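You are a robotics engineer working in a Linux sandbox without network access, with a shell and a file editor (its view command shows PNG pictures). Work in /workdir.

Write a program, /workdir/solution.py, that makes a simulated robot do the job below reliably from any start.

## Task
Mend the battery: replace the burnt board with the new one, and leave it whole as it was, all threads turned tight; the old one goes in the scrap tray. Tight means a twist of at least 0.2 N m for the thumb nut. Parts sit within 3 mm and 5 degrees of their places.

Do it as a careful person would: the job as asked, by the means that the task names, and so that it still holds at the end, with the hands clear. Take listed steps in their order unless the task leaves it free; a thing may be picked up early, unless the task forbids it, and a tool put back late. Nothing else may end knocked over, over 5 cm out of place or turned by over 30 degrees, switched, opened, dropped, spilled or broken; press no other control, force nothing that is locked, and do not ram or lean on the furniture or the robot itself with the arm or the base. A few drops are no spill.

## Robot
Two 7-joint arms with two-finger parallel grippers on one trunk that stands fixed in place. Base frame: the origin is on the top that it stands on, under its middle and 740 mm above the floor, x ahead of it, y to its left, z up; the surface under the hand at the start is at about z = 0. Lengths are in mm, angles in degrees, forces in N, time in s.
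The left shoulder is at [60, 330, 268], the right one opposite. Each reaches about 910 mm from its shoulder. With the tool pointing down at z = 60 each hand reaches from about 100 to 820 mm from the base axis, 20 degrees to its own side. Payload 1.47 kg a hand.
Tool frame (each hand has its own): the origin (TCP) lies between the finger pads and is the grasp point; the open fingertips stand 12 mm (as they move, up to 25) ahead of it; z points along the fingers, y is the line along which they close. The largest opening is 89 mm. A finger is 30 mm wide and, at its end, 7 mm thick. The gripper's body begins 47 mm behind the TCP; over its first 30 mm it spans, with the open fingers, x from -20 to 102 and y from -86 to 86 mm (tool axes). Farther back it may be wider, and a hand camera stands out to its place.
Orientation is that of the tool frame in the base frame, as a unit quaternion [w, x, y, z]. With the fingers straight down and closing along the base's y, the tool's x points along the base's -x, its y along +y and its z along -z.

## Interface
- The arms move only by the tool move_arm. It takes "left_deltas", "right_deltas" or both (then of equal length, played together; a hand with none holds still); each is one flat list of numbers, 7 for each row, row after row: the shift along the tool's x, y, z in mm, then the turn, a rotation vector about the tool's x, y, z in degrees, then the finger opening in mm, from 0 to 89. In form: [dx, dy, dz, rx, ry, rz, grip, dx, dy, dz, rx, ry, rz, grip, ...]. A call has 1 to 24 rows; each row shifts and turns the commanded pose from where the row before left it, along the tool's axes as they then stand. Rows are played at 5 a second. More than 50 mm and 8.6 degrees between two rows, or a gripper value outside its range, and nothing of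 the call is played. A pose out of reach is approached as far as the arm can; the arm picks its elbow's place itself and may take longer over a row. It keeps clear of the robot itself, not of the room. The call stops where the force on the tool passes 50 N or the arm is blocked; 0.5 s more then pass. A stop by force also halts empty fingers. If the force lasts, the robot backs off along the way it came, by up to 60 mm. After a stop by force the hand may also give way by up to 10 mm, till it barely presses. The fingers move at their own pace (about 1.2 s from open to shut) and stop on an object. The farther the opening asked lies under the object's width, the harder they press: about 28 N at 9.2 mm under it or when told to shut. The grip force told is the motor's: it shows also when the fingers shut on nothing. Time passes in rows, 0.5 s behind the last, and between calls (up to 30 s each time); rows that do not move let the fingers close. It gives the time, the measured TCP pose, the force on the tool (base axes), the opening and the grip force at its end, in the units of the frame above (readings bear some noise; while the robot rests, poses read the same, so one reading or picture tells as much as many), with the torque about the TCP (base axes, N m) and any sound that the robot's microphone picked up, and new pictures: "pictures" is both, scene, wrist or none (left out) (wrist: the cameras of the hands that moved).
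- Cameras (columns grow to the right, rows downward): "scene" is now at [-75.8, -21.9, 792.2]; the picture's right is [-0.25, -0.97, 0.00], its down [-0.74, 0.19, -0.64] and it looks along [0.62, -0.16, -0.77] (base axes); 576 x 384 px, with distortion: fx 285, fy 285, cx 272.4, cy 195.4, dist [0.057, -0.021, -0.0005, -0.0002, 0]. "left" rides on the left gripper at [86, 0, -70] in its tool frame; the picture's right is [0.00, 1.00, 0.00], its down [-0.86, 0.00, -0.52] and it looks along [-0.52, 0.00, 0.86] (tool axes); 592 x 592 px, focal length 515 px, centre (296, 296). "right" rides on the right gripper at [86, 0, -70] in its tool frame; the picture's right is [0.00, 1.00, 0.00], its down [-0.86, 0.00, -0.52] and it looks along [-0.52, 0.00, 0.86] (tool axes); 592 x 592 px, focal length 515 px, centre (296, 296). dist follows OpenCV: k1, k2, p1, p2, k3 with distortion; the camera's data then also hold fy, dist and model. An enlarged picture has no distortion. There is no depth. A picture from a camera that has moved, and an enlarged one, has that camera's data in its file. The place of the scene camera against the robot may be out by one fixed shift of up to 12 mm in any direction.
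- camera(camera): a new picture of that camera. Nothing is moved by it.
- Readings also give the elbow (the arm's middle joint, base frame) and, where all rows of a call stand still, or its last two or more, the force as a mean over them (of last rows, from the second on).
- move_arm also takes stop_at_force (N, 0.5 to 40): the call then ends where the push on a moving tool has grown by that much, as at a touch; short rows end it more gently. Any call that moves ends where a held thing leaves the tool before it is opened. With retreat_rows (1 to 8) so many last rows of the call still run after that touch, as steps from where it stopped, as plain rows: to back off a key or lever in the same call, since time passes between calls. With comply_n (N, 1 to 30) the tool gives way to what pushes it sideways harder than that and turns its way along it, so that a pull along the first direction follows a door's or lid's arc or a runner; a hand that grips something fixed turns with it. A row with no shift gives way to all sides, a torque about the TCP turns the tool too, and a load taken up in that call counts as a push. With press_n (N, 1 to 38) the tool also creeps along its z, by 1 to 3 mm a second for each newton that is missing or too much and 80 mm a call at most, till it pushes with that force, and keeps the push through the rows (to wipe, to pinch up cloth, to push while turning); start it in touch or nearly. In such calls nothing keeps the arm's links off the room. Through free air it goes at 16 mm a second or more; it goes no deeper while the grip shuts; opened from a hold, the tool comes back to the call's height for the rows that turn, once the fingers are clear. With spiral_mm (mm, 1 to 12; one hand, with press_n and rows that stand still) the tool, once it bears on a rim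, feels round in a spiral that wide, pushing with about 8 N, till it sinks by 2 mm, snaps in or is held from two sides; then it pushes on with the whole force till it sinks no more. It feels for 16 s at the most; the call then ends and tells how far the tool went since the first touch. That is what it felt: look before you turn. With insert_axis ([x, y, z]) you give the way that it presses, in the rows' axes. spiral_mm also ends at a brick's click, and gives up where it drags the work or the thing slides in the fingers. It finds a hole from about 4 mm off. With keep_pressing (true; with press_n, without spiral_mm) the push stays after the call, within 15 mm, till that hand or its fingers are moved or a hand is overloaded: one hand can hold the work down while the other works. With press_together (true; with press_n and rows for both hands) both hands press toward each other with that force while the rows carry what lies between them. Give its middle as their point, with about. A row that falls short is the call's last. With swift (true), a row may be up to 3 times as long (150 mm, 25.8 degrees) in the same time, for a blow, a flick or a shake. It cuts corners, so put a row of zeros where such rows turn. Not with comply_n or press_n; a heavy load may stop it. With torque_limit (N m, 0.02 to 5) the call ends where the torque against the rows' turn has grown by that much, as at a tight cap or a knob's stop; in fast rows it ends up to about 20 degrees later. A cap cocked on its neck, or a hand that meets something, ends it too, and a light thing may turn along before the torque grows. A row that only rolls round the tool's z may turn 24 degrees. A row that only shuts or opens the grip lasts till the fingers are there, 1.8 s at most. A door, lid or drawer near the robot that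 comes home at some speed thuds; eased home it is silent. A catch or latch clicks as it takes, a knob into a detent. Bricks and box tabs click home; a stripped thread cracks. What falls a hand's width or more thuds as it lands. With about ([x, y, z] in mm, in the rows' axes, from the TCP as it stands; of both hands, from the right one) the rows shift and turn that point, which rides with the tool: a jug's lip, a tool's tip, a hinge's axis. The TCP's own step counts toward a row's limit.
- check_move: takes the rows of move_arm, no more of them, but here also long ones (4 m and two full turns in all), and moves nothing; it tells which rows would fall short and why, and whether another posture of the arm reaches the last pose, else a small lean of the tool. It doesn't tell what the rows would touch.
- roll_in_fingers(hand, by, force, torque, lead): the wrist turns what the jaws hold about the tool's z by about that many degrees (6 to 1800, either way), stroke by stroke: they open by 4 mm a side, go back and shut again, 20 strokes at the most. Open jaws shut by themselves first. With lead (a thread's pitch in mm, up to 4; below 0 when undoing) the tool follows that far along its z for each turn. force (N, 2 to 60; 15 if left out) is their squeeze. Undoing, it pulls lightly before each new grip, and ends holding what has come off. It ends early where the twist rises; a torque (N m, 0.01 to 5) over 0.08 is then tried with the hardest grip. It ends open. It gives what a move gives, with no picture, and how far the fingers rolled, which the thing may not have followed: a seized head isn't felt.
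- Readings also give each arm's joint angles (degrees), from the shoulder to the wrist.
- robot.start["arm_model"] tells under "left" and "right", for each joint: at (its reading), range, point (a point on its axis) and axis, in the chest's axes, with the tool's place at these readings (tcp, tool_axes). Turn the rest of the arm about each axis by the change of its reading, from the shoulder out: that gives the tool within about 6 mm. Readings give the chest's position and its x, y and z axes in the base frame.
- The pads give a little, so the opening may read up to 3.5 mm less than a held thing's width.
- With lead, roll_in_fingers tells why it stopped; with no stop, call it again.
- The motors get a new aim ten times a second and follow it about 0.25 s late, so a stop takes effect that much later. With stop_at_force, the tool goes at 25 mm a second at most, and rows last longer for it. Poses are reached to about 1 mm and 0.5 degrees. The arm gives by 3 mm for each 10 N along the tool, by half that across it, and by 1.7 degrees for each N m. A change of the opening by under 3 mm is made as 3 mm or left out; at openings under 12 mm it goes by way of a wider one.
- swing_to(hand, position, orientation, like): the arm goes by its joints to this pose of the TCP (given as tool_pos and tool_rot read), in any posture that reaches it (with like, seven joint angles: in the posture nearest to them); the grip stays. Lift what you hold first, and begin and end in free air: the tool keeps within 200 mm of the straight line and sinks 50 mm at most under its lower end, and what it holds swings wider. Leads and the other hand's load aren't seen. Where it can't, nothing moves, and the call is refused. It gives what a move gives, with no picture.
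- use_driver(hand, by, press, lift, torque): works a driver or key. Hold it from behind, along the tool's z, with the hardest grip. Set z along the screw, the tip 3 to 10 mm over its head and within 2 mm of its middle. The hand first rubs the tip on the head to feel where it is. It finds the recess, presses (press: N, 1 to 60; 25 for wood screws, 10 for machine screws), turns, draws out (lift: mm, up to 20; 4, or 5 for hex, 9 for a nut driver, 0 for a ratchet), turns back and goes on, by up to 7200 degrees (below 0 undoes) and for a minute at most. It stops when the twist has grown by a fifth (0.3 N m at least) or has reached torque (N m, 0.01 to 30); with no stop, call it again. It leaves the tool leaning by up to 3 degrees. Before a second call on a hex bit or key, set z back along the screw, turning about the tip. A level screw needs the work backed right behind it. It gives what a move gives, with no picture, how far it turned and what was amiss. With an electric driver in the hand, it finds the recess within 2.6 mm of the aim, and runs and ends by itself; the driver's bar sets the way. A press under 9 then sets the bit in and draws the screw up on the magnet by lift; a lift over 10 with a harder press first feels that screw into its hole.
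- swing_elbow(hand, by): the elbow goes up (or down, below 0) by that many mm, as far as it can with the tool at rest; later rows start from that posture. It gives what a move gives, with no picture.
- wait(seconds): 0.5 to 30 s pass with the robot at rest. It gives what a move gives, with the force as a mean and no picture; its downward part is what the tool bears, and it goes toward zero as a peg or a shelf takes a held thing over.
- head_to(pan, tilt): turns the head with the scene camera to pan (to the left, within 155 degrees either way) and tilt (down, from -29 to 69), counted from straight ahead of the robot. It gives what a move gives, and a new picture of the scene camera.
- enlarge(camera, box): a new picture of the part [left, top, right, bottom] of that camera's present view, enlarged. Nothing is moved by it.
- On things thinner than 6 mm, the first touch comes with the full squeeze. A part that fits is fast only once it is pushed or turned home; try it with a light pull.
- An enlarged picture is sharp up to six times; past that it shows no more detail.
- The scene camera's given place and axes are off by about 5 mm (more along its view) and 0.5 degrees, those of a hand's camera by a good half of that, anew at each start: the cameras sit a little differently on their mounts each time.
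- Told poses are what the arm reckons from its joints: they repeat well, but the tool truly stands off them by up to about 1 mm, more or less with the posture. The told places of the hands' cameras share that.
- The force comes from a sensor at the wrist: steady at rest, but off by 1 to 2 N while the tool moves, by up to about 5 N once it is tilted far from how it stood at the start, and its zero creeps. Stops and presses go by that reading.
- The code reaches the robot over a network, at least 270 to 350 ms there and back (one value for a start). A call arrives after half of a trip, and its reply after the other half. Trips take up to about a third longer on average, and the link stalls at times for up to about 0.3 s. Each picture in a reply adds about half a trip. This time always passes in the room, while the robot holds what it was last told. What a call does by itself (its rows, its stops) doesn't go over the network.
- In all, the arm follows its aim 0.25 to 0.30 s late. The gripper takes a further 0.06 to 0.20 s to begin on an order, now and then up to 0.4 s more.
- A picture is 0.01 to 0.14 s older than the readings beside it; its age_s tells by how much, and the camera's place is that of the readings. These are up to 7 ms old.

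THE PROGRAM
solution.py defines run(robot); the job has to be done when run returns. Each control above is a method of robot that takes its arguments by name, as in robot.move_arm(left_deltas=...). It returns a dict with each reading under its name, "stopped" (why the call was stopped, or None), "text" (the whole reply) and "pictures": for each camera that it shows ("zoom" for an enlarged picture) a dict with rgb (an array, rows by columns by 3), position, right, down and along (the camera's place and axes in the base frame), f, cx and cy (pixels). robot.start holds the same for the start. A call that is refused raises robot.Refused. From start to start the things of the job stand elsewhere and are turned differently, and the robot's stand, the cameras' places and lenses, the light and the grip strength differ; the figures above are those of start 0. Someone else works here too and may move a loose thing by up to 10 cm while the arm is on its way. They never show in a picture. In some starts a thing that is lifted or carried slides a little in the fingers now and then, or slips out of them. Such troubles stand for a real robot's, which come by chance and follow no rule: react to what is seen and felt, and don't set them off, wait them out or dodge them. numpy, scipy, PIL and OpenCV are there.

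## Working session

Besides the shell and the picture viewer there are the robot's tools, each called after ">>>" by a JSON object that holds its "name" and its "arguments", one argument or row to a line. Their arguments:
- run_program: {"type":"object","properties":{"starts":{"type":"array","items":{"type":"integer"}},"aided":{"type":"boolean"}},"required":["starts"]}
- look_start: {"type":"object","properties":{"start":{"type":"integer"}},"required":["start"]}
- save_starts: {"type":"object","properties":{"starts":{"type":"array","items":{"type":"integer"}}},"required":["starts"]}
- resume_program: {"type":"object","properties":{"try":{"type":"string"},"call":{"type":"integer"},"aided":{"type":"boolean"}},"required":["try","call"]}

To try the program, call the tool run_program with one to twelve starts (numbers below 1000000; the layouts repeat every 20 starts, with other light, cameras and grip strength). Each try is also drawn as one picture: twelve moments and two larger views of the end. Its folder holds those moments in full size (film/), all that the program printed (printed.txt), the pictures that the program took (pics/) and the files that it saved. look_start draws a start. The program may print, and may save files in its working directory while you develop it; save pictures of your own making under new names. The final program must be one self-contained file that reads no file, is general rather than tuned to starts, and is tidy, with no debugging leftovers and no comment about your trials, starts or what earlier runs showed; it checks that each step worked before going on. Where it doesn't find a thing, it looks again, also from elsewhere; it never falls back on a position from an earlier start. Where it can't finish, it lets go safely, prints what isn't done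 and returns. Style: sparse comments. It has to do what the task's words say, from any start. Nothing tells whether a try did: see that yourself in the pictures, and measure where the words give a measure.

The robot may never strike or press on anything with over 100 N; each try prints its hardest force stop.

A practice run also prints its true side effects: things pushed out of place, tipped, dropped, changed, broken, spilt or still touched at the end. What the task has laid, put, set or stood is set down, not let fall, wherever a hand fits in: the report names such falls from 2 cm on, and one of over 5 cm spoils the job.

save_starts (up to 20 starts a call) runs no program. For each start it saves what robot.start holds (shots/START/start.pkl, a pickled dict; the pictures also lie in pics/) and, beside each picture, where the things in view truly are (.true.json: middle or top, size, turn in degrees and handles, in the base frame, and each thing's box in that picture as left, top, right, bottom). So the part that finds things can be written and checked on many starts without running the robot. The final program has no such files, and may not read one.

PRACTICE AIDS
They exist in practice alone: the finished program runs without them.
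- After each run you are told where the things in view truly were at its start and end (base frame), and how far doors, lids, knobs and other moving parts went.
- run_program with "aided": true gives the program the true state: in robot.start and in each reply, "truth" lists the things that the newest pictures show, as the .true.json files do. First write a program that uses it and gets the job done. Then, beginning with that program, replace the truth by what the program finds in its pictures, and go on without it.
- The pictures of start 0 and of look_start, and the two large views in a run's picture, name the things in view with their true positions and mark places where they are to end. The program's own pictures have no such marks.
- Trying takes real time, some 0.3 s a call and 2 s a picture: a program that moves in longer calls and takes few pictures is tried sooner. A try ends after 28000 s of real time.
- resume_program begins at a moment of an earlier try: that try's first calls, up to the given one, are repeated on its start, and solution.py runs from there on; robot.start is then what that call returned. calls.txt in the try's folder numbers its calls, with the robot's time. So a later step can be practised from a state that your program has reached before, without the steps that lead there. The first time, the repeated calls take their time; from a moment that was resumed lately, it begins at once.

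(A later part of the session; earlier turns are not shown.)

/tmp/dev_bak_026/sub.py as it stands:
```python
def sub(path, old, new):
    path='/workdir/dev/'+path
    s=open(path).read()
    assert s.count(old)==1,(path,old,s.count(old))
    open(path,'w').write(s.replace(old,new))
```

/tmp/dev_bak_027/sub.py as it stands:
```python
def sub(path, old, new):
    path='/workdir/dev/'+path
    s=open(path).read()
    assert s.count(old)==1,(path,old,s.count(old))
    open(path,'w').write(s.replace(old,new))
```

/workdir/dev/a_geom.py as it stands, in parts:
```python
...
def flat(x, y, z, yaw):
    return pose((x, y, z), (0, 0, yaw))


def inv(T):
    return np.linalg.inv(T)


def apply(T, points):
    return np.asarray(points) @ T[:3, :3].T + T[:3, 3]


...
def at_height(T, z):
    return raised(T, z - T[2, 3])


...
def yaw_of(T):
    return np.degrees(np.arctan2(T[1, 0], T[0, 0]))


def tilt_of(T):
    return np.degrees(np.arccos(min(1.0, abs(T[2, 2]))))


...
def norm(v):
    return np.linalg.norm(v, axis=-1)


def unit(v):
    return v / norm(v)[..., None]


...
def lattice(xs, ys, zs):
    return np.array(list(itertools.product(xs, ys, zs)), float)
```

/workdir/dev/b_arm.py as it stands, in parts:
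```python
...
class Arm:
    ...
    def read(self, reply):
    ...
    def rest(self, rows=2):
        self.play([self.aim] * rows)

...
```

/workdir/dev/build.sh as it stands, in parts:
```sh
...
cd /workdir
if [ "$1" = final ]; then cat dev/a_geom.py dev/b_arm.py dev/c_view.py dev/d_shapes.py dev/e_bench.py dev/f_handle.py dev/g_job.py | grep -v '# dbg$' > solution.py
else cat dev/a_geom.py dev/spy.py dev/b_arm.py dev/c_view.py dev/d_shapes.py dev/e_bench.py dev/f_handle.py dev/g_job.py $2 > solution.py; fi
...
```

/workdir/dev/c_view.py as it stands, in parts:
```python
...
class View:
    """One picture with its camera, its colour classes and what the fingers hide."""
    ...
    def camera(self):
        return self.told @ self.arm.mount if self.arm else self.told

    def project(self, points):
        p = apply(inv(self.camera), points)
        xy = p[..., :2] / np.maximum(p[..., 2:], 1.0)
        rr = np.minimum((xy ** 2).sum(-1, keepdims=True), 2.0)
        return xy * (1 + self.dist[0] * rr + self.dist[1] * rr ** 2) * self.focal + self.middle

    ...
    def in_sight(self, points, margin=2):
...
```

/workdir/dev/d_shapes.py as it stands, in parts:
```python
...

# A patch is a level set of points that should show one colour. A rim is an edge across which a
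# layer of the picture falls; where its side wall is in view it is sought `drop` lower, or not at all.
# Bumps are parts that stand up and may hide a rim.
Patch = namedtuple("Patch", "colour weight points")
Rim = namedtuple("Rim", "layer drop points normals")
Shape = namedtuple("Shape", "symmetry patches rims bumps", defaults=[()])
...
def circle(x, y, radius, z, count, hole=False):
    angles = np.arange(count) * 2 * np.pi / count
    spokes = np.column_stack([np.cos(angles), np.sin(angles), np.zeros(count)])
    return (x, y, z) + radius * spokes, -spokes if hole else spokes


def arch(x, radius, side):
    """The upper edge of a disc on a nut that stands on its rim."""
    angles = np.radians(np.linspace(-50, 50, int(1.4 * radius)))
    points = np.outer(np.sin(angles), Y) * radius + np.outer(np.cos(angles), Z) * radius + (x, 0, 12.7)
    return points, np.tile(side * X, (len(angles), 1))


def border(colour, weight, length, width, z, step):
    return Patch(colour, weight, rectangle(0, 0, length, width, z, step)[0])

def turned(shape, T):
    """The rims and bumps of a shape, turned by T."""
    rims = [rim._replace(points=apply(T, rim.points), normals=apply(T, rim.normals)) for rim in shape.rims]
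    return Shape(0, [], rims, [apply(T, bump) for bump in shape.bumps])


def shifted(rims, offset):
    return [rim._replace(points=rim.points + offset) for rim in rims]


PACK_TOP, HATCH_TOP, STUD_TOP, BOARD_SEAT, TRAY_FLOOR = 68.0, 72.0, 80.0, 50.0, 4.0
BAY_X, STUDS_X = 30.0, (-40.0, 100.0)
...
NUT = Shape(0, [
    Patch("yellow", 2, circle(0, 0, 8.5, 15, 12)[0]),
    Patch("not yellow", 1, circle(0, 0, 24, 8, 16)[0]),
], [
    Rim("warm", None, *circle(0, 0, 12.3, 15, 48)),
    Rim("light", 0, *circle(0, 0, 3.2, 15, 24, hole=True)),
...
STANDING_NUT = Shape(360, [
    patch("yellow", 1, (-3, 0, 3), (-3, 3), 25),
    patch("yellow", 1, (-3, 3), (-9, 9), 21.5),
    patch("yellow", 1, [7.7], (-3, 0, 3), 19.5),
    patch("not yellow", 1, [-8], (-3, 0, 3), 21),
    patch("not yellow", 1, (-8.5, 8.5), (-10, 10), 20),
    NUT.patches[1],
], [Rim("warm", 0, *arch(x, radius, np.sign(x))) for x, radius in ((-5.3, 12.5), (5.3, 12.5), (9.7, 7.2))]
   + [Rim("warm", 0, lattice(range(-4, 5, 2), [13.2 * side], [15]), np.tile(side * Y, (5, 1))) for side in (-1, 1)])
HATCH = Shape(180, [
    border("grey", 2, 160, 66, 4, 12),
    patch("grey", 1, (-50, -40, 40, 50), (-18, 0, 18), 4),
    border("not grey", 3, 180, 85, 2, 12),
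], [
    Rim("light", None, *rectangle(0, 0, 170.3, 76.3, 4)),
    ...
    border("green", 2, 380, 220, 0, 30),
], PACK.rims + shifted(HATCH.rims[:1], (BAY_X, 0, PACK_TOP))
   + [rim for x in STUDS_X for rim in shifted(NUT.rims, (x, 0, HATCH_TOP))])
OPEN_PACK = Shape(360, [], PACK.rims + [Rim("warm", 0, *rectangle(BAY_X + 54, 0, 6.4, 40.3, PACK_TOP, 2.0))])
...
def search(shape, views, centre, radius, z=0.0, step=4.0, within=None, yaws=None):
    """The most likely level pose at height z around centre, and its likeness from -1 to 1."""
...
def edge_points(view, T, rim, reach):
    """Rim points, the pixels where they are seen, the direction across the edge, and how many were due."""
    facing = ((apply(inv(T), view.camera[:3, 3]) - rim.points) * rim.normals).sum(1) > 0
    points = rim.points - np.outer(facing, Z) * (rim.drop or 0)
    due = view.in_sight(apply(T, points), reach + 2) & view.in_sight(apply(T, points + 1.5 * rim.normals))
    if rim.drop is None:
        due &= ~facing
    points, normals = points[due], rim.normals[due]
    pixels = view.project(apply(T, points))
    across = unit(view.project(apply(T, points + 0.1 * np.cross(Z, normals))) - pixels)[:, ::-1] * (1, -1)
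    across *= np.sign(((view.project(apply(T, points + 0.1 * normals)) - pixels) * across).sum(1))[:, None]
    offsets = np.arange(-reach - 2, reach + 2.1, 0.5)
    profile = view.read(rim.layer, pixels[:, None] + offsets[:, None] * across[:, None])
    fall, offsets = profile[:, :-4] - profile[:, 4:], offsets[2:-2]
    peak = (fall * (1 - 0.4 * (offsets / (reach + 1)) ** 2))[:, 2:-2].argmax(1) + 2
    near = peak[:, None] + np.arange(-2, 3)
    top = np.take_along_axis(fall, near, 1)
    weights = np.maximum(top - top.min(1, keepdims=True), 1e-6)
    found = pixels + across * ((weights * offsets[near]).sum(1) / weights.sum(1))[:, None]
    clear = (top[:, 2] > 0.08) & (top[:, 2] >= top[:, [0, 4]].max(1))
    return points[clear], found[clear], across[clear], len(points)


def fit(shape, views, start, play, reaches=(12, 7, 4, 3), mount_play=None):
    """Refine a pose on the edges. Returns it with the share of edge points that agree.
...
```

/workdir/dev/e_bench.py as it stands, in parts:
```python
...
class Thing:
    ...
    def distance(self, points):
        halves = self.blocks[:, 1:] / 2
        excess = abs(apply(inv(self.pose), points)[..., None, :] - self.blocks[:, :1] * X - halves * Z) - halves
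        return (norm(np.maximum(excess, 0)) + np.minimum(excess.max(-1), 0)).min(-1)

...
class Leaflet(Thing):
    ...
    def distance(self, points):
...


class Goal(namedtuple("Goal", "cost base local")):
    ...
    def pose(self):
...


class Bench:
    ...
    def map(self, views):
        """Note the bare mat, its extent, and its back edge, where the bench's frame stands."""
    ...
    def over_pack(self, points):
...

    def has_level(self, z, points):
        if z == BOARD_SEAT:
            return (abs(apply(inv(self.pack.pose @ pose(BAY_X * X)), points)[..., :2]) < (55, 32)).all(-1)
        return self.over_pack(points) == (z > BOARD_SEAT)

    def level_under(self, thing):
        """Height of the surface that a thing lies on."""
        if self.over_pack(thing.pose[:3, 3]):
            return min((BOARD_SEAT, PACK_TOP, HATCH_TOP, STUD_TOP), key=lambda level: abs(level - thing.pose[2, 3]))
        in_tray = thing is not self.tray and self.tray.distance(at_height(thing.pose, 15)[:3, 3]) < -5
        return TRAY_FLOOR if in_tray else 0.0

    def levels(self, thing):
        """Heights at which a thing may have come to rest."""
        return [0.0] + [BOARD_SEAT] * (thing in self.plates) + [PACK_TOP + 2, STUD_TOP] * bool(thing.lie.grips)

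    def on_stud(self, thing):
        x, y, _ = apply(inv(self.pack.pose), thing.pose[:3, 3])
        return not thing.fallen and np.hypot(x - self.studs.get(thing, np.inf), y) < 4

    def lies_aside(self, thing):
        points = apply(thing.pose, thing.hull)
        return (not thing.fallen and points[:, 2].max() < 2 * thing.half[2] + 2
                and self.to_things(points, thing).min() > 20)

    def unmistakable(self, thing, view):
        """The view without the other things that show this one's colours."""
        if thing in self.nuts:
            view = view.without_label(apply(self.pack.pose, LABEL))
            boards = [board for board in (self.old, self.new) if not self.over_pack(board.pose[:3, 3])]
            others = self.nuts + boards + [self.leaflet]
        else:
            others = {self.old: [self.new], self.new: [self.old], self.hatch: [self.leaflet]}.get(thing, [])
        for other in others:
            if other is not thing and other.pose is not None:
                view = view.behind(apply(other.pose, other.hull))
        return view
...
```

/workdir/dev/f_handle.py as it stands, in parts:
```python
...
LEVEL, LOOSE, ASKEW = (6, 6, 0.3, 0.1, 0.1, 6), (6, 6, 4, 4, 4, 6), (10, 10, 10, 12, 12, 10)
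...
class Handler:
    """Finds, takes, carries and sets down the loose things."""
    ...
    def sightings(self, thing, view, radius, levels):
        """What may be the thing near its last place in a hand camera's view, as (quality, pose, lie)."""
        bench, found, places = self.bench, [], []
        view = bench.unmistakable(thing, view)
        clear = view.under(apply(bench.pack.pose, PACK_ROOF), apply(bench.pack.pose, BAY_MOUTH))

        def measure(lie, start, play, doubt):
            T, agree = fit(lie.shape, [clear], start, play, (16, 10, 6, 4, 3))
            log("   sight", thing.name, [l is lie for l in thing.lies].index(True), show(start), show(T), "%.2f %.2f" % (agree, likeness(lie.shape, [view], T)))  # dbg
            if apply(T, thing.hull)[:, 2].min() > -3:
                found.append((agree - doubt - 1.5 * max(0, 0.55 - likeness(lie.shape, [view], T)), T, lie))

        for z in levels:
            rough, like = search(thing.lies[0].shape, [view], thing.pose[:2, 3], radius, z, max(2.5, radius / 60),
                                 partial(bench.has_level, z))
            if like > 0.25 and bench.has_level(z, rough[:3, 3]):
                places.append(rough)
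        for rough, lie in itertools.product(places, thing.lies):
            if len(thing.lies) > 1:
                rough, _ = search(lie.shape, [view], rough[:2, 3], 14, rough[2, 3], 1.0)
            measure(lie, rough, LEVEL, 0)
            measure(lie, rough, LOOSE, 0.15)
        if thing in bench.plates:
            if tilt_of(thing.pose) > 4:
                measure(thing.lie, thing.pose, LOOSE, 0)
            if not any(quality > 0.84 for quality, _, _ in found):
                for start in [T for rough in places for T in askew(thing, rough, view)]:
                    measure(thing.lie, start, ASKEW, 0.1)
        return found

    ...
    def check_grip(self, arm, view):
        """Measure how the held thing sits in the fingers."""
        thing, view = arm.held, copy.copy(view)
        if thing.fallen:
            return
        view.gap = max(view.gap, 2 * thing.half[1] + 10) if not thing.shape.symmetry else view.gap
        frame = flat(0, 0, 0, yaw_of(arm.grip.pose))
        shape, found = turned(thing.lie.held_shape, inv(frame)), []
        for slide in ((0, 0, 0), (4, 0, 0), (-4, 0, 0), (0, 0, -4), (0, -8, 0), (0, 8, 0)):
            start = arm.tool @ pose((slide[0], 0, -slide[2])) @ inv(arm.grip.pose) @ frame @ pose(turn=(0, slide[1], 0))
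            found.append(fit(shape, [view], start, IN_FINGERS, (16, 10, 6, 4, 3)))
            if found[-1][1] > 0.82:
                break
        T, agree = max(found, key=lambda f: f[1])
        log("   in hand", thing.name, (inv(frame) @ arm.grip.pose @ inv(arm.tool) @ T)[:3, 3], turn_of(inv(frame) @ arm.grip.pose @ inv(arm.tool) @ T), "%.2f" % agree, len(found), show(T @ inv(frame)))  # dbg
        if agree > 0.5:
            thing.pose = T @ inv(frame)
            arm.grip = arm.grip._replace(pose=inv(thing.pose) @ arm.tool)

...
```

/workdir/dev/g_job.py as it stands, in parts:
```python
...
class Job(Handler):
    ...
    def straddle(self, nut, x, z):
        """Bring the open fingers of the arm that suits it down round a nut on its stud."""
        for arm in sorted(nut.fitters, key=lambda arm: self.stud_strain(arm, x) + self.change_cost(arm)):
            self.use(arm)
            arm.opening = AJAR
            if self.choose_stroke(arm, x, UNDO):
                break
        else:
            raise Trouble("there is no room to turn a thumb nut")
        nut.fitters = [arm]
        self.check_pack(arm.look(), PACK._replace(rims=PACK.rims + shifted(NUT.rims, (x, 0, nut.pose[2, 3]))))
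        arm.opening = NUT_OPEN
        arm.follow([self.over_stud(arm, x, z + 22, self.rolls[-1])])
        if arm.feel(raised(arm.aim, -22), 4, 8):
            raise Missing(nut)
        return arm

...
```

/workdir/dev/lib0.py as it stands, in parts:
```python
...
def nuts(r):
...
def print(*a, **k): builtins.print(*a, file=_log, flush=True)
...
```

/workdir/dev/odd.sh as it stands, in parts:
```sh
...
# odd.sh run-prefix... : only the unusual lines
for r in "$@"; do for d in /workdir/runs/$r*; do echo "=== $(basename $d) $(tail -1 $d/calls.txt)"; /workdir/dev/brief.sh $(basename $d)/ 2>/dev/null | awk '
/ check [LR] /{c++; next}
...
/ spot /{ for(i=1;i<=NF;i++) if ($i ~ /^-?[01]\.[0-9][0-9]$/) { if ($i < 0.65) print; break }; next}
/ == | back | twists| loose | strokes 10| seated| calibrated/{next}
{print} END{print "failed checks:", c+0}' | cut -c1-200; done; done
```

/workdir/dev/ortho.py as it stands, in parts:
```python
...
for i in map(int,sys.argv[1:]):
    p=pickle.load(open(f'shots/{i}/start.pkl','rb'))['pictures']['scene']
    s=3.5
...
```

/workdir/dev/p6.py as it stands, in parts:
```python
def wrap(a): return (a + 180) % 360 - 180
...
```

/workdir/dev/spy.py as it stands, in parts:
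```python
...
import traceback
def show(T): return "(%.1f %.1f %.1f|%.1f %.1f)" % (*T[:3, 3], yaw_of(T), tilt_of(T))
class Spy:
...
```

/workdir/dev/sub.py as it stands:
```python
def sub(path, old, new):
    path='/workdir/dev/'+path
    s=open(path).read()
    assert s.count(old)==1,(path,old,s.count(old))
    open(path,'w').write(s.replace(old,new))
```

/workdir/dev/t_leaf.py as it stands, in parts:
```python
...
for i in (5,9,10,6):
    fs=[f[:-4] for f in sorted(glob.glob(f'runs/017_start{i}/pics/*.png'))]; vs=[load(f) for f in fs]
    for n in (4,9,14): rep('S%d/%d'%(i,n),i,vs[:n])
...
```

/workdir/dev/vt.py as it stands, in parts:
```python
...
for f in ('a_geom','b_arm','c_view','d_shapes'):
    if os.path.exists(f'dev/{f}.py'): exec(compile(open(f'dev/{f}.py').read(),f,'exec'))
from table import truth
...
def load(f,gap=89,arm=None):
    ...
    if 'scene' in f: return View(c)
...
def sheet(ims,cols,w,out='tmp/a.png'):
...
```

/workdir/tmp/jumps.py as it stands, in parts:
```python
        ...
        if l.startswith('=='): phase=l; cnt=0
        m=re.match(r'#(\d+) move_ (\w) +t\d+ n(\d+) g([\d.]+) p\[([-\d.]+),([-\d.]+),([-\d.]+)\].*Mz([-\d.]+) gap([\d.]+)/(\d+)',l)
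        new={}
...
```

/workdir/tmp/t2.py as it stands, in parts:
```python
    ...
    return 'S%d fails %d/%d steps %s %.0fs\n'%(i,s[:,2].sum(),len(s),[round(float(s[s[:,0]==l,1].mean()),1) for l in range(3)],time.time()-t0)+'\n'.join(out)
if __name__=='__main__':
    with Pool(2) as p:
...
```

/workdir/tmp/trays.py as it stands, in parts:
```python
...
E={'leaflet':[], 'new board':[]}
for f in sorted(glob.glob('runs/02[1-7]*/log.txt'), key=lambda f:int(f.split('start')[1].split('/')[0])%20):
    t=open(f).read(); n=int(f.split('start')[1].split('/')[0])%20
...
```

```bash
cd /workdir; cp -r dev /tmp/dev_bak_031; cat > dev/nutset.py <<'EOF'
"""offline: every picture in which a nut was sighted, with truth; scores Handler.sightings on them"""
import sys,os,re,glob,json,pickle,time
os.chdir('/workdir')
src=''.join(open(f'dev/{f}.py').read() for f in 'a_geom b_arm c_view d_shapes e_bench f_handle g_job'.split())
VERB=os.environ.get('V')
def log(*a):
    if VERB: print(*a)
exec(compile(src,'sol','exec'))
def show(T): return "(%.1f %.1f %.1f|%.1f %.1f)" % (*T[:3, 3], yaw_of(T), tilt_of(T))
np.set_printoptions(precision=2,suppress=True,linewidth=200)
CAM=pose((86,0,-70)); CAM[:3,:3]=Rotation.from_matrix(np.array([[0,1,0],[-.8565,0,-.516],[-.516,0,.8565]]).T).as_matrix()
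nums=lambda s:[float(x) for x in re.findall(r'-?\d+\.?\d*(?:e-?\d+)?',s)]
class FakeArm:
    def __init__(s): s.mount=np.eye(4); s.gap=89; s.tool=np.eye(4)
def cases(run):
    pics=[p[:-4] for p in sorted(glob.glob(run+'/pics/*.png'))][3:]
    mounts={}; packs={}; nuts=[]; k=-1; out=[]; cur=None
    for l in open(run+'/log.txt'):
        if l.startswith('#'):
            cur=None
            if "'pictures'" in l or ' head_ ' in l:
                k+=1; g=re.search(r'gap([\d.]+)',l)
                cur=dict(pic=pics[k],gap=float(g[1]) if g else 89,call=l.split()[0])
        elif l.startswith('   calibrated'):
            n=nums(l); s=l.split()[1]; mounts[s]=pose(n[6:9],n[9:12]); packs[s]=flat(n[0],n[1],0,n[3])
        elif l.startswith('      T'):
            for m in re.findall(r'\(thumbn,([^)]*)\)',l): nuts.append(nums(m))
        elif l.startswith('   seen thumb') and cur and 'scene' not in cur['pic'] and 'False' not in l:
            n=nums(l); s=cur['pic'].split('_')[-1]
            if s not in mounts: continue
            near=[t for t in nuts if np.hypot(t[0]-n[1],t[1]-n[2])<45]
            if not near: continue
            out.append(dict(cur,mount=mounts[s],pack=packs[s],truth=near[-1],old=n)); cur=None
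    return out
def view_of(c):
    d=json.load(open(c['pic']+'.json')); d['rgb']=cv2.imread(c['pic']+'.png')[...,::-1]
    a=FakeArm(); a.gap=c['gap']; a.mount=c['mount']; v=View(d,a); v.tool=v.told@inv(CAM); return v
def score(c):
    h=Handler.__new__(Handler); h.bench=b=Bench([]); b.pack.pose=c['pack']; b.hatch.pose=c['pack']@flat(BAY_X,0,PACK_TOP,0)
    for t in (b.old,b.new): t.pose=c['pack']@flat(BAY_X,0,50,0)
    b.tray.pose=flat(-900,0,0,0); nut=b.nuts[0]; t=c['truth']
    lie=0 if t[4]<45 else 1 if t[4]>135 else 2; z=t[2]-(12.7 if lie==2 else 7.5)
    nut.pose=flat(t[0]+8,t[1]-6,z,0); v=view_of(c); t0=time.time()
    if not v.in_sight(np.array([t[:3]]),25)[0]: return None
    found=h.sightings(nut,v,45,b.levels(nut) if z>30 else [0.0])
    if not found: return (lie,-1,0,99,99,0,'%s %s none'%(c['pic'],t))
    q,T,L=max(found,key=itemgetter(0)); i=[l is L for l in nut.lies].index(True)
    other=max([f[0] for f in found if f[2] is not nut.lies[lie]],default=0); own=max([f[0] for f in found if f[2] is nut.lies[lie]],default=0)
    mid=apply(T,(2.2,0,12.7) if i==2 else (0,0,7.5)); e=norm(mid[:2]-t[:2]); dz=T[2,3]-z
    dy=wrap(yaw_of(T)-t[3]-90) if i==2 else 0
    return (lie,i,q,e,dz,own-other,'%-38s %s true %d got %d q %.2f margin %.2f err %.1f dz %.1f dyaw %.0f  %.1fs'%(c['pic'][5:],t,lie,i,q,own-other,e,dz,dy,time.time()-t0))
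if __name__=='__main__':
    from multiprocessing import Pool
    runs=[r for p in sys.argv[1:] for r in sorted(glob.glob('runs/'+p+'*')) if os.path.isdir(r+'/pics') and os.listdir(r+'/pics')]
    cs=[c for r in runs for c in cases(r)]
    with Pool(os.cpu_count()) as p: res=[r for r in p.map(score,cs) if r]
    for lie in range(3):
        rs=[r for r in res if r[0]==lie]; bad=[r for r in rs if r[1]!=lie or r[2]<0.7 or r[3]>3 or abs(r[4])>3 or r[5]<0.08]
        print('lie',lie,'n',len(rs),'wrong',sum(r[1]!=lie for r in rs),'odd',len(bad),'median q %.2f margin %.2f'%(np.median([r[2] for r in rs]),np.median([r[5] for r in rs])))
        for r in (rs if os.environ.get('ALL')==str(lie) else bad[:14]): print('  ',r[-1])
EOF
nproc; time python3 dev/nutset.py 026 027 031
```

```text
2
lie 0 n 189 wrong 1 odd 31 median q 0.92 margin 0.19
   026_start101/pics/436_right            [160.0, 49.0, 79.0, 129.0, 0.0] true 0 got 0 q 0.98 margin 0.13 err 3.5 dz 8.5 dyaw 0  0.5s
   026_start103/pics/375_right            [260.0, -1.0, 79.0, 152.0, 0.0] true 0 got 0 q 1.00 margin 0.17 err 1.6 dz 8.5 dyaw 0  0.5s
   026_start105/pics/341_right            [501.0, -39.0, 79.0, -142.0, 0.0] true 0 got 0 q 1.00 margin 0.23 err 2.9 dz 8.5 dyaw 0  0.5s
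   026_start107/pics/495_right            [259.0, -50.0, 79.0, -159.0, 0.0] true 0 got 0 q 1.00 margin 0.24 err 0.6 dz 8.5 dyaw 0  0.5s
   026_start108/pics/374_right            [261.0, 0.0, 79.0, 121.0, 0.0] true 0 got 0 q 0.98 margin 0.13 err 2.3 dz 8.5 dyaw 0  0.5s
   026_start110/pics/358_right            [501.0, -39.0, 79.0, -150.0, 0.0] true 0 got 0 q 0.92 margin 0.15 err 4.4 dz 8.5 dyaw 0  0.5s
   026_start113/pics/380_right            [260.0, 100.0, 79.0, 130.0, 0.0] true 0 got 0 q 1.00 margin 0.17 err 3.3 dz 8.5 dyaw 0  0.5s
   027_start114/pics/415_right            [260.0, 100.0, 79.0, -175.0, 0.0] true 0 got 0 q 1.00 margin 0.15 err 2.9 dz 8.4 dyaw 0  0.5s
   027_start115/pics/411_right            [260.0, -1.0, 79.0, 128.0, 0.0] true 0 got 0 q 0.98 margin 0.17 err 1.5 dz 8.5 dyaw 0  0.5s
   027_start116/pics/119_right            [540.0, -161.0, 8.0, -19.0, 0.0] true 0 got 2 q 0.87 margin -0.70 err 33.0 dz -0.5 dyaw 57  0.3s
   027_start117/pics/450_left             [260.0, -100.0, 79.0, 169.0, 0.0] true 0 got 0 q 1.00 margin 0.21 err 4.0 dz 8.5 dyaw 0  0.5s
   027_start119/pics/349_right            [161.0, 119.0, 8.0, 133.0, 0.0] true 0 got 0 q 0.90 margin 0.07 err 1.3 dz -0.4 dyaw 0  0.2s
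   027_start119/pics/417_right            [259.0, 99.0, 79.0, -174.0, 0.0] true 0 got 0 q 1.00 margin 0.17 err 2.3 dz 8.5 dyaw 0  0.5s
   027_start127/pics/403_left             [260.0, -50.0, 79.0, 116.0, 0.0] true 0 got 0 q 1.00 margin 0.15 err 3.5 dz 8.5 dyaw 0  0.5s
lie 1 n 8 wrong 0 odd 6 median q 0.96 margin 0.17
   031_start144/pics/101_right            [289.0, 27.0, 80.0, 155.0, 180.0] true 1 got 1 q 1.00 margin 0.15 err 2.8 dz 7.5 dyaw 0  0.6s
   031_start144/pics/109_left             [289.0, 27.0, 80.0, 155.0, 180.0] true 1 got 1 q 0.94 margin 0.19 err 2.7 dz 7.5 dyaw 0  0.5s
   031_start144/pics/122_left             [287.0, 24.0, 80.0, 151.0, 180.0] true 1 got 1 q 1.00 margin 0.10 err 2.8 dz 7.5 dyaw 0  0.6s
   031_start144/pics/135_left             [287.0, 24.0, 80.0, 151.0, 180.0] true 1 got 1 q 0.94 margin 0.25 err 3.3 dz 7.5 dyaw 0  0.5s
   031_start144/pics/146_left             [287.0, 33.0, 80.0, 148.0, 180.0] true 1 got 1 q 0.92 margin 0.13 err 3.6 dz 7.5 dyaw 0  0.5s
   031_start144/pics/153_right            [287.0, 33.0, 80.0, 148.0, 180.0] true 1 got 1 q 0.98 margin 0.25 err 4.7 dz 7.5 dyaw 0  0.5s
lie 2 n 50 wrong 22 odd 26 median q 0.71 margin 0.23
   027_start116/pics/099_right            [507.0, -158.0, 13.0, 39.0, 90.0] true 2 got 0 q 1.00 margin -0.78 err 32.8 dz -0.3 dyaw 0  0.2s
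   031_start131/pics/117_right            [247.0, 289.0, 85.0, -41.0, 90.0] true 2 got 1 q 0.50 margin -0.24 err 3.7 dz -2.3 dyaw 0  0.5s
   031_start131/pics/121_right            [247.0, 289.0, 85.0, -41.0, 90.0] true 2 got 2 q 0.76 margin 0.25 err 3.5 dz 7.4 dyaw 0  0.5s
   031_start131/pics/126_right            [247.0, 289.0, 85.0, -41.0, 90.0] true 2 got 1 q 0.58 margin -0.36 err 3.4 dz -2.3 dyaw 0  0.5s
   031_start131/pics/131_right            [247.0, 289.0, 85.0, -41.0, 90.0] true 2 got 2 q 0.76 margin 0.22 err 3.3 dz 7.4 dyaw 0  0.5s
   031_start131/pics/134_right            [247.0, 289.0, 85.0, -41.0, 90.0] true 2 got 1 q 0.58 margin -0.25 err 4.0 dz -2.4 dyaw 0  0.5s
   031_start131/pics/143_right            [247.0, 289.0, 85.0, -41.0, 90.0] true 2 got 1 q 0.52 margin -0.22 err 4.5 dz -2.3 dyaw 0  0.5s
   031_start131/pics/155_right            [247.0, 289.0, 85.0, -41.0, 90.0] true 2 got 1 q 0.60 margin -0.38 err 4.0 dz -2.3 dyaw 0  0.5s
   031_start131/pics/163_right            [247.0, 289.0, 85.0, -41.0, 90.0] true 2 got 0 q 0.54 margin -0.26 err 6.2 dz 7.7 dyaw 0  0.5s
   031_start131/pics/172_right            [247.0, 289.0, 85.0, -41.0, 90.0] true 2 got 1 q 0.56 margin -0.23 err 3.9 dz -2.2 dyaw 0  0.5s
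   031_start131/pics/179_right            [247.0, 289.0, 85.0, -41.0, 90.0] true 2 got 1 q 0.60 margin -0.34 err 3.7 dz -2.3 dyaw 0  0.5s
   031_start131/pics/186_right            [247.0, 289.0, 85.0, -41.0, 90.0] true 2 got 1 q 0.54 margin -0.30 err 3.9 dz -2.3 dyaw 0  0.5s
   031_start131/pics/193_right            [247.0, 289.0, 85.0, -41.0, 90.0] true 2 got 1 q 0.54 margin -0.29 err 3.0 dz 7.8 dyaw 0  0.5s
   031_start131/pics/200_right            [247.0, 289.0, 85.0, -41.0, 90.0] true 2 got 1 q 0.58 margin -0.32 err 3.3 dz 7.7 dyaw 0  0.5s
real	0m46.839s
user	1m28.058s
sys	0m1.463s
```

```bash
cd /workdir/dev; python3 - <<'EOF'
from sub import sub
f='d_shapes.py'
sub(f,'''# A patch is a level set of points that should show one colour. A rim is an edge across which a
# layer of the picture falls; where its side wall is in view it is sought `drop` lower, or not at all.
# Bumps are parts that stand up and may hide a rim.''','''# A patch is a level set of points that should show one colour. A rim is the edge of a face, across
# which a layer of the picture falls; where the outline is the other end of its side wall, it is sought
# `drop` farther down, or not at all. Bumps are parts that stand up and may hide a rim.''')
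sub(f,'Rim = namedtuple("Rim", "layer drop points normals")','Rim = namedtuple("Rim", "layer drop points normals up", defaults=[Z])')
sub(f,'''def arch(x, radius, side):
    """The upper edge of a disc on a nut that stands on its rim."""
    angles = np.radians(np.linspace(-50, 50, int(1.4 * radius)))
    points = np.outer(np.sin(angles), Y) * radius + np.outer(np.cos(angles), Z) * radius + (x, 0, 12.7)
    return points, np.tile(side * X, (len(angles), 1))


''','')
sub(f,'''def turned(shape, T):
    """The rims and bumps of a shape, turned by T."""
    rims = [rim._replace(points=apply(T, rim.points), normals=apply(T, rim.normals)) for rim in shape.rims]
    return Shape(0, [], rims, [apply(T, bump) for bump in shape.bumps])


def shifted(rims, offset):
    return [rim._replace(points=rim.points + offset) for rim in rims]
''','''def moved(rims, T):
    return [Rim(layer, drop, apply(T, points), normals @ T[:3, :3].T, T[:3, :3] @ up)
            for layer, drop, points, normals, up in rims]
''')
sub(f,'''], [Rim("warm", 0, *arch(x, radius, np.sign(x))) for x, radius in ((-5.3, 12.5), (5.3, 12.5), (9.7, 7.2))]
   + [Rim("warm", 0, lattice(range(-4, 5, 2), [13.2 * side], [15]), np.tile(side * Y, (5, 1))) for side in (-1, 1)])''','''], moved([
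    Rim("warm", 10.6, *circle(0, 0, 12.5, 5.3, 48)),
    Rim("warm", None, *circle(0, 0, 7.2, -9.7, 24), -Z),
    Rim("light", 0, *circle(0, 0, 3.2, 5.3, 16, hole=True)),
    Rim("light", 0, *circle(0, 0, 3.2, -9.7, 16, hole=True), -Z),
], pose((0, 0, 12.7), (0, -90, 0))) + [
    Rim("warm", 0, lattice(range(-4, 5, 2), [13.2 * side], [15]), np.tile(side * Y, (5, 1))) for side in (-1, 1)
])''')
sub(f,'''PACK.rims + shifted(HATCH.rims[:1], (BAY_X, 0, PACK_TOP))
   + [rim for x in STUDS_X for rim in shifted(NUT.rims, (x, 0, HATCH_TOP))])''','''PACK.rims + moved(HATCH.rims[:1], pose((BAY_X, 0, PACK_TOP)))
   + [rim for x in STUDS_X for rim in moved(NUT.rims, pose((x, 0, HATCH_TOP)))])''')
sub(f,'''    facing = ((apply(inv(T), view.camera[:3, 3]) - rim.points) * rim.normals).sum(1) > 0
    points = rim.points - np.outer(facing, Z) * (rim.drop or 0)
    due = view.in_sight(apply(T, points), reach + 2) & view.in_sight(apply(T, points + 1.5 * rim.normals))
    if rim.drop is None:
        due &= ~facing
    points, normals = points[due], rim.normals[due]
    pixels = view.project(apply(T, points))
    across = unit(view.project(apply(T, points + 0.1 * np.cross(Z, normals))) - pixels)[:, ::-1] * (1, -1)
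    across *= np.sign(((view.project(apply(T, points + 0.1 * normals)) - pixels) * across).sum(1))[:, None]
''','''    to_eye = unit(apply(inv(T), view.camera[:3, 3]) - rim.points)
    lower = ((to_eye * rim.normals).sum(1) > 0) == (to_eye @ rim.up > 0)
    points = rim.points - np.outer(lower, rim.up) * (rim.drop or 0)
    outward = rim.normals + np.outer(1 - 2 * lower, rim.up) * (rim.drop != 0)
    due = view.in_sight(apply(T, points), reach + 2) & view.in_sight(apply(T, points + 1.5 * rim.normals))
    due &= ~lower if rim.drop is None else (to_eye @ rim.up > 0.2) | (rim.drop > 0)
    points, along, outward = points[due], np.cross(rim.up, rim.normals[due]), outward[due]
    pixels = view.project(apply(T, points))
    across = unit(view.project(apply(T, points + 0.1 * along)) - pixels)[:, ::-1] * (1, -1)
    across *= np.sign(((view.project(apply(T, points + 0.1 * outward)) - pixels) * across).sum(1))[:, None]
''')
sub('f_handle.py','''        shape, found = turned(thing.lie.held_shape, inv(frame)), []
''','''        shape, found = thing.lie.held_shape, []
        shape = Shape(0, [], moved(shape.rims, inv(frame)), [apply(inv(frame), bump) for bump in shape.bumps])
''')
sub('g_job.py','shifted(NUT.rims, (x, 0, nut.pose[2, 3]))','moved(NUT.rims, pose((x, 0, nut.pose[2, 3])))')

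f='e_bench.py'
sub(f,'''    def has_level(self, z, points):
        if z == BOARD_SEAT:
            return (abs(apply(inv(self.pack.pose @ pose(BAY_X * X)), points)[..., :2]) < (55, 32)).all(-1)
        return self.over_pack(points) == (z > BOARD_SEAT)

    def level_under(self, thing):
        """Height of the surface that a thing lies on."""
        if self.over_pack(thing.pose[:3, 3]):
            return min((BOARD_SEAT, PACK_TOP, HATCH_TOP, STUD_TOP), key=lambda level: abs(level - thing.pose[2, 3]))
        in_tray = thing is not self.tray and self.tray.distance(at_height(thing.pose, 15)[:3, 3]) < -5
        return TRAY_FLOOR if in_tray else 0.0

    def levels(self, thing):
        """Heights at which a thing may have come to rest."""
        return [0.0] + [BOARD_SEAT] * (thing in self.plates) + [PACK_TOP + 2, STUD_TOP] * bool(thing.lie.grips)
''','''    def levels(self, thing):
        """Heights at which a thing may have come to rest."""
        if thing in self.nuts:
            return [0.0, PACK_TOP, HATCH_TOP, STUD_TOP]
        return [0.0, BOARD_SEAT, PACK_TOP, STUD_TOP] if thing in self.plates else [0.0]

    def has_level(self, thing, z, points):
        """Where a thing may rest at this height."""
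        place = abs(apply(inv(self.pack.pose @ pose(BAY_X * X)), points)[..., :2])
        if z == BOARD_SEAT:
            return (place < (55, 32)).all(-1)
        if thing in self.nuts and z == STUD_TOP:
            return norm(place - (STUDS_X[1] - BAY_X, 0)) < 9
        if thing in self.nuts and z > 0:
            return self.over_pack(points) & ((place < self.hatch.half[:2]).all(-1) == (z == HATCH_TOP))
        return self.over_pack(points) == (z > 0)

    def level_under(self, thing):
        """Height of the surface that a thing lies on."""
        p = thing.pose[:3, 3]
        if thing is not self.tray and self.tray.distance(at_height(thing.pose, 15)[:3, 3]) < -5:
            return TRAY_FLOOR
        return min((z for z in self.levels(thing) if self.has_level(thing, z, p)), key=lambda z: abs(z - p[2]), default=0)
''')
f='f_handle.py'
sub(f,'''                                 partial(bench.has_level, z))
            if like > 0.25 and bench.has_level(z, rough[:3, 3]):
                places.append(rough)
        for rough, lie in itertools.product(places, thing.lies):
            if len(thing.lies) > 1:
                rough, _ = search(lie.shape, [view], rough[:2, 3], 14, rough[2, 3], 1.0)
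            measure(lie, rough, LEVEL, 0)
            measure(lie, rough, LOOSE, 0.15)
''','''                                 partial(bench.has_level, thing, z))
            if like > 0.25 and bench.has_level(thing, z, rough[:3, 3]):
                places.append(rough)
        for rough, lie in itertools.product(places, thing.lies):
            starts = [rough]
            if thing in bench.nuts:
                starts = [search(lie.shape, [view], rough[:2, 3], 14, rough[2, 3], 1.0, yaws=(yaw, yaw + 60))[0]
                          for yaw in range(0, max(lie.shape.symmetry, 1), 60)]
            for start in starts:
                measure(lie, start, LEVEL, 0)
                measure(lie, start, LOOSE, 0.15)
''')
EOF
grep -n "shifted\|turned(" *.py | grep -v "^p[0-9]"; cd ..; time python3 dev/nutset.py 027_start116 031_start131 031_start144 026_start107
```

```text
lie 0 n 30 wrong 1 odd 4 median q 0.94 margin 0.16
   027_start116/pics/119_right            [540.0, -161.0, 8.0, -19.0, 0.0] true 0 got 2 q 0.65 margin -0.41 err 33.0 dz -0.7 dyaw 56  0.8s
   027_start116/pics/514_right            [501.0, -40.0, 79.0, -146.0, 0.0] true 0 got 0 q 0.92 margin 0.15 err 4.3 dz 8.5 dyaw 0  2.3s
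   026_start107/pics/426_right            [260.0, -190.0, 85.0, 165.0, 0.0] true 0 got 0 q 0.90 margin 0.30 err 2.9 dz -5.2 dyaw 0  1.6s
   026_start107/pics/495_right            [259.0, -50.0, 79.0, -159.0, 0.0] true 0 got 0 q 1.00 margin 0.24 err 0.6 dz 8.5 dyaw 0  1.5s
lie 1 n 8 wrong 0 odd 1 median q 0.95 margin 0.15
   031_start144/pics/146_left             [287.0, 33.0, 80.0, 148.0, 180.0] true 1 got 1 q 0.94 margin 0.13 err 0.4 dz -4.4 dyaw 0  1.5s
lie 2 n 50 wrong 1 odd 3 median q 0.87 margin 0.35
   027_start116/pics/099_right            [507.0, -158.0, 13.0, 39.0, 90.0] true 2 got 0 q 1.00 margin -0.44 err 32.8 dz -0.3 dyaw 0  0.8s
   027_start116/pics/103_right            [507.0, -158.0, 13.0, 39.0, 90.0] true 2 got 2 q 0.57 margin 0.31 err 0.1 dz -0.5 dyaw -1  0.8s
   027_start116/pics/177_right            [642.0, -257.0, 13.0, -90.0, 90.0] true 2 got 2 q 0.65 margin 0.52 err 0.1 dz -0.5 dyaw -1  0.8s
real	0m42.204s
user	1m22.764s
sys	0m0.503s
```

```bash
cd /workdir; cat > tmp/sn.py <<'EOF'
import sys; sys.path.insert(0,'dev')
from nutset import *
import vt
def draw(v,shape,T,k=5,reach=3):
    o=cv2.resize(np.uint8(v.rgb),None,fx=k,fy=k,interpolation=cv2.INTER_CUBIC)
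    for rim in shape.rims:
        P,f,a,n=edge_points(v,T,rim,reach); print('   ',rim.layer,len(P),n,(abs(((v.project(apply(T,P))-f)*a).sum(1))<1.5).sum(),end=';')
        for p,q,m in zip(f,v.project(apply(T,P)),((v.project(apply(T,P))-f)*a).sum(1)):
            cv2.circle(o,tuple(np.int32((q+.5)*k)),2,(0,255,255),-1); cv2.circle(o,tuple(np.int32((p+.5)*k)),2,(255,0,255) if abs(m)<1.5 else (255,0,0),-1)
    print()
    c=np.int32(v.project(T[:3,3]+12*Z)*k); o=np.pad(o,((250,250),(250,250),(0,0))); return o[c[1]:c[1]+500,c[0]:c[0]+500]
ims=[]
for run,ns in (('027_start116',('103','177','096','173')),('031_start131',('114','117','121')),('031_start144',('212','223'))):
  for c in cases('runs/'+run):
    if c['pic'].split('/')[-1][:3] in ns and abs(c['truth'][4]-90)<20:
        t=c['truth']; v=view_of(c); T=flat(*t[:2],0 if t[2]<30 else 72,t[3]+90)@pose((-2.2,0,0))
        T,a=fit(STANDING_NUT,[v],T,LEVEL,(10,6,4,3)); print(c['pic'],a); ims.append(draw(v,STANDING_NUT,T))
vt.sheet(ims,4,400)
EOF
python3 tmp/sn.py
```

```text
runs/027_start116/pics/103_right 0.5797101449275363
    warm 35 48 19;    warm 11 11 11;    light 0 0 0;    light 0 0 0;    warm 4 5 4;    warm 5 5 5;
runs/027_start116/pics/173_right 0.8405797101449275
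    warm 40 48 38;    warm 11 11 11;    light 0 0 0;    light 0 0 0;    warm 5 5 5;    warm 5 5 5;
runs/027_start116/pics/177_right 0.6521739130434783
    warm 33 48 21;    warm 11 11 11;    light 0 0 0;    light 0 0 0;    warm 5 5 5;    warm 5 5 5;
runs/031_start131/pics/114_right 0.8857142857142857
    warm 40 48 39;    warm 12 12 12;    light 0 0 0;    light 0 0 0;    warm 5 5 5;    warm 5 5 5;
runs/031_start131/pics/117_right 0.9529411764705882
    warm 48 48 46;    warm 9 11 9;    light 16 16 16;    light 0 0 0;    warm 5 5 5;    warm 5 5 5;
runs/031_start131/pics/121_right 0.8488372093023255
    warm 41 48 38;    warm 12 12 12;    light 16 16 16;    light 0 0 0;    warm 5 5 1;    warm 5 5 5;
```

View /workdir/tmp/a.png

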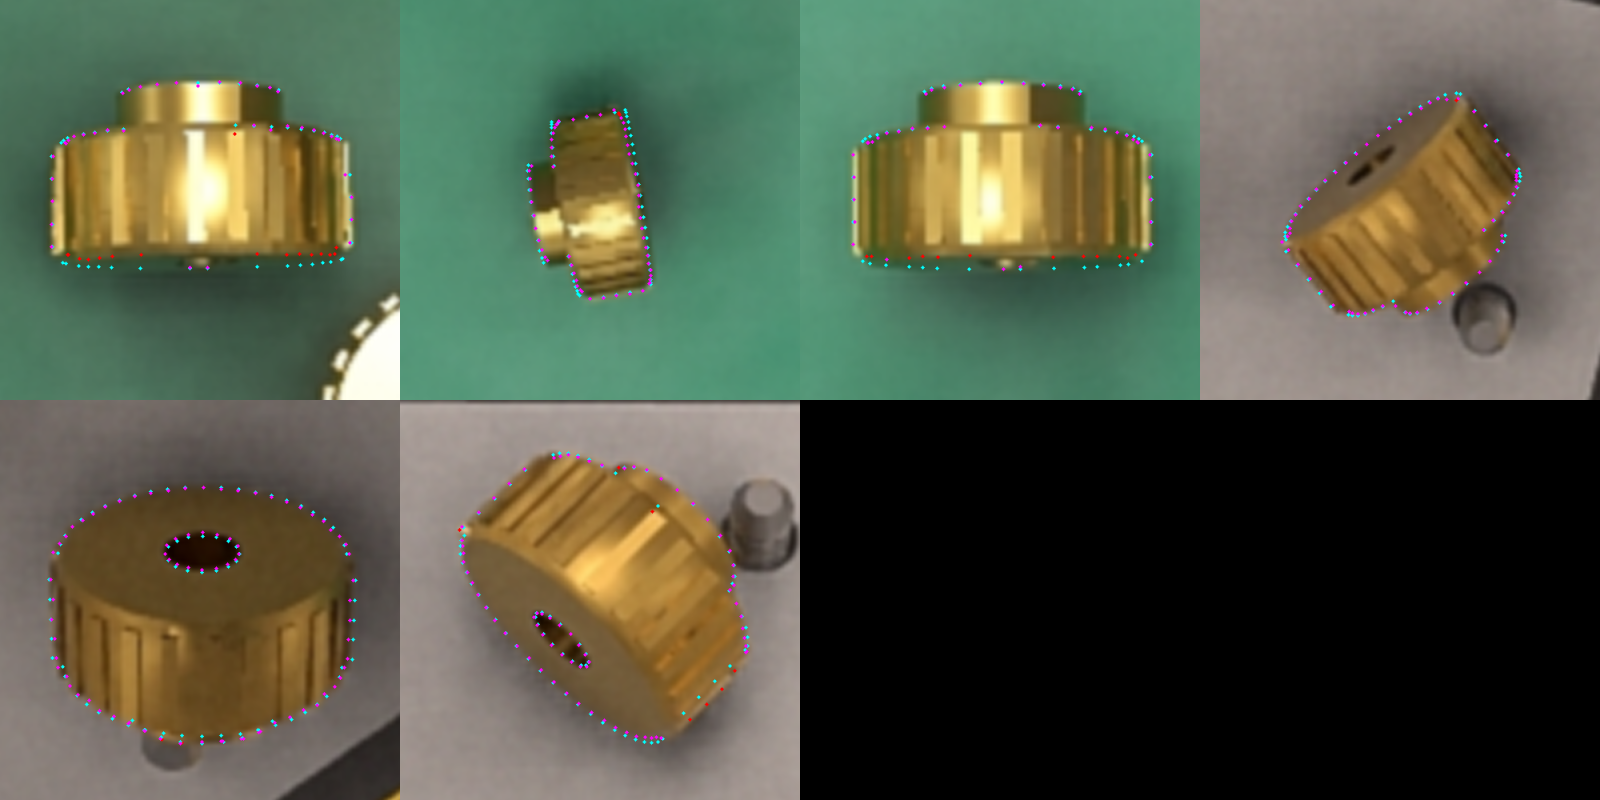

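```bash
cd /workdir/dev; python3 - <<'EOF'
from sub import sub
f='d_shapes.py'
sub(f,'''# A patch is a level set of points that should show one colour. A rim is the edge of a face, across
# which a layer of the picture falls; where the outline is the other end of its side wall, it is sought
# `drop` farther down, or not at all. Bumps are parts that stand up and may hide a rim.''','''# A patch is a level set of points that should show one colour. A rim is the edge of a face, across
# which a layer of the picture falls; where the side wall shows beside the face, it is sought `drop`
# lower, or not at all. Bumps are parts that stand up and may hide a rim.''')
sub(f,'''    Rim("warm", 10.6, *circle(0, 0, 12.5, 5.3, 48)),
''','''    Rim("warm", None, *circle(0, 0, 12.5, 5.3, 48)),
    Rim("warm", None, *circle(0, 0, 12.5, -5.3, 48), -Z),
''')
sub(f,'''    lower = ((to_eye * rim.normals).sum(1) > 0) == (to_eye @ rim.up > 0)
    points = rim.points - np.outer(lower, rim.up) * (rim.drop or 0)
    outward = rim.normals + np.outer(1 - 2 * lower, rim.up) * (rim.drop != 0)
    due = view.in_sight(apply(T, points), reach + 2) & view.in_sight(apply(T, points + 1.5 * rim.normals))
    due &= ~lower if rim.drop is None else (to_eye @ rim.up > 0.2) | (rim.drop > 0)
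    points, along, outward = points[due], np.cross(rim.up, rim.normals[due]), outward[due]
    pixels = view.project(apply(T, points))
''','''    face, wall = to_eye @ rim.up > 0.15, (to_eye * rim.normals).sum(1) > 0
    points = rim.points - np.outer(wall, rim.up) * (rim.drop or 0)
    due = view.in_sight(apply(T, points), reach + 2) & view.in_sight(apply(T, points + 1.5 * rim.normals))
    due &= face != wall if rim.drop is None else face
    points, normals = points[due], rim.normals[due]
    pixels = view.project(apply(T, points))
    along, outward = np.cross(rim.up, normals), normals + rim.up * (rim.drop is None)
''')
EOF
cd ..; python3 tmp/sn.py; time python3 dev/nutset.py 026 027 031
```

```text
runs/027_start116/pics/103_right 0.7910447761194029
    warm 20 23 15;    warm 18 23 17;    warm 11 11 11;    light 0 0 0;    light 0 0 0;    warm 4 5 4;    warm 5 5 5;
runs/027_start116/pics/173_right 0.8805970149253731
    warm 21 23 21;    warm 16 23 16;    warm 11 11 11;    light 0 0 0;    light 0 0 0;    warm 5 5 5;    warm 5 5 5;
runs/027_start116/pics/177_right 0.8507462686567164
    warm 20 23 17;    warm 19 23 19;    warm 11 11 11;    light 0 0 0;    light 0 0 0;    warm 5 5 5;    warm 5 5 5;
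runs/031_start131/pics/114_right 0.8837209302325582
    warm 23 25 22;    warm 16 23 15;    warm 12 12 12;    light 16 16 16;    light 0 0 0;    warm 5 5 5;    warm 5 5 5;
runs/031_start131/pics/117_right 0.9529411764705882
    warm 25 25 25;    warm 23 23 21;    warm 9 11 9;    light 16 16 16;    light 0 0 0;    warm 5 5 5;    warm 5 5 5;
runs/031_start131/pics/121_right 0.8488372093023255
    warm 26 26 25;    warm 15 22 13;    warm 12 12 12;    light 16 16 16;    light 0 0 0;    warm 5 5 1;    warm 5 5 5;
lie 0 n 189 wrong 1 odd 34 median q 0.92 margin 0.19
   026_start101/pics/436_right            [160.0, 49.0, 79.0, 129.0, 0.0] true 0 got 0 q 0.98 margin 0.13 err 3.5 dz 8.5 dyaw 0  1.5s
   026_start103/pics/375_right            [260.0, -1.0, 79.0, 152.0, 0.0] true 0 got 0 q 1.00 margin 0.15 err 1.6 dz 8.5 dyaw 0  1.6s
   026_start105/pics/341_right            [501.0, -39.0, 79.0, -142.0, 0.0] true 0 got 0 q 1.00 margin 0.19 err 2.9 dz 8.5 dyaw 0  1.6s
   026_start107/pics/426_right            [260.0, -190.0, 85.0, 165.0, 0.0] true 0 got 0 q 0.90 margin 0.30 err 2.9 dz -5.2 dyaw 0  1.6s
   026_start107/pics/495_right            [259.0, -50.0, 79.0, -159.0, 0.0] true 0 got 0 q 1.00 margin 0.24 err 0.6 dz 8.5 dyaw 0  1.5s
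   026_start108/pics/374_right            [261.0, 0.0, 79.0, 121.0, 0.0] true 0 got 0 q 0.98 margin 0.13 err 2.3 dz 8.5 dyaw 0  1.6s
   026_start109/pics/338_right            [501.0, -40.0, 79.0, -147.0, 0.0] true 0 got 0 q 0.94 margin 0.23 err 4.3 dz 8.5 dyaw 0  1.6s
   026_start110/pics/358_right            [501.0, -39.0, 79.0, -150.0, 0.0] true 0 got 0 q 0.92 margin 0.15 err 4.4 dz 8.5 dyaw 0  1.6s
   026_start113/pics/380_right            [260.0, 100.0, 79.0, 130.0, 0.0] true 0 got 0 q 1.00 margin 0.17 err 3.3 dz 8.5 dyaw 0  1.6s
   027_start114/pics/415_right            [260.0, 100.0, 79.0, -175.0, 0.0] true 0 got 0 q 1.00 margin 0.15 err 2.9 dz 8.4 dyaw 0  1.5s
   027_start115/pics/411_right            [260.0, -1.0, 79.0, 128.0, 0.0] true 0 got 0 q 1.00 margin 0.17 err 1.5 dz 8.5 dyaw 0  1.5s
   027_start116/pics/119_right            [540.0, -161.0, 8.0, -19.0, 0.0] true 0 got 2 q 0.84 margin -0.60 err 33.0 dz -0.6 dyaw 57  0.7s
   027_start116/pics/514_right            [501.0, -40.0, 79.0, -146.0, 0.0] true 0 got 0 q 0.92 margin 0.15 err 4.3 dz 8.5 dyaw 0  2.5s
   027_start117/pics/450_left             [260.0, -100.0, 79.0, 169.0, 0.0] true 0 got 0 q 0.98 margin 0.19 err 4.1 dz 8.5 dyaw 0  1.5s
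lie 1 n 8 wrong 0 odd 1 median q 0.95 margin 0.15
   031_start144/pics/146_left             [287.0, 33.0, 80.0, 148.0, 180.0] true 1 got 1 q 0.94 margin 0.13 err 0.4 dz -4.4 dyaw 0  1.6s
lie 2 n 50 wrong 1 odd 1 median q 0.87 margin 0.36
   027_start116/pics/099_right            [507.0, -158.0, 13.0, 39.0, 90.0] true 2 got 0 q 1.00 margin -0.44 err 32.8 dz -0.3 dyaw 0  0.7s
real	2m1.043s
user	3m58.207s
sys	0m1.491s
```

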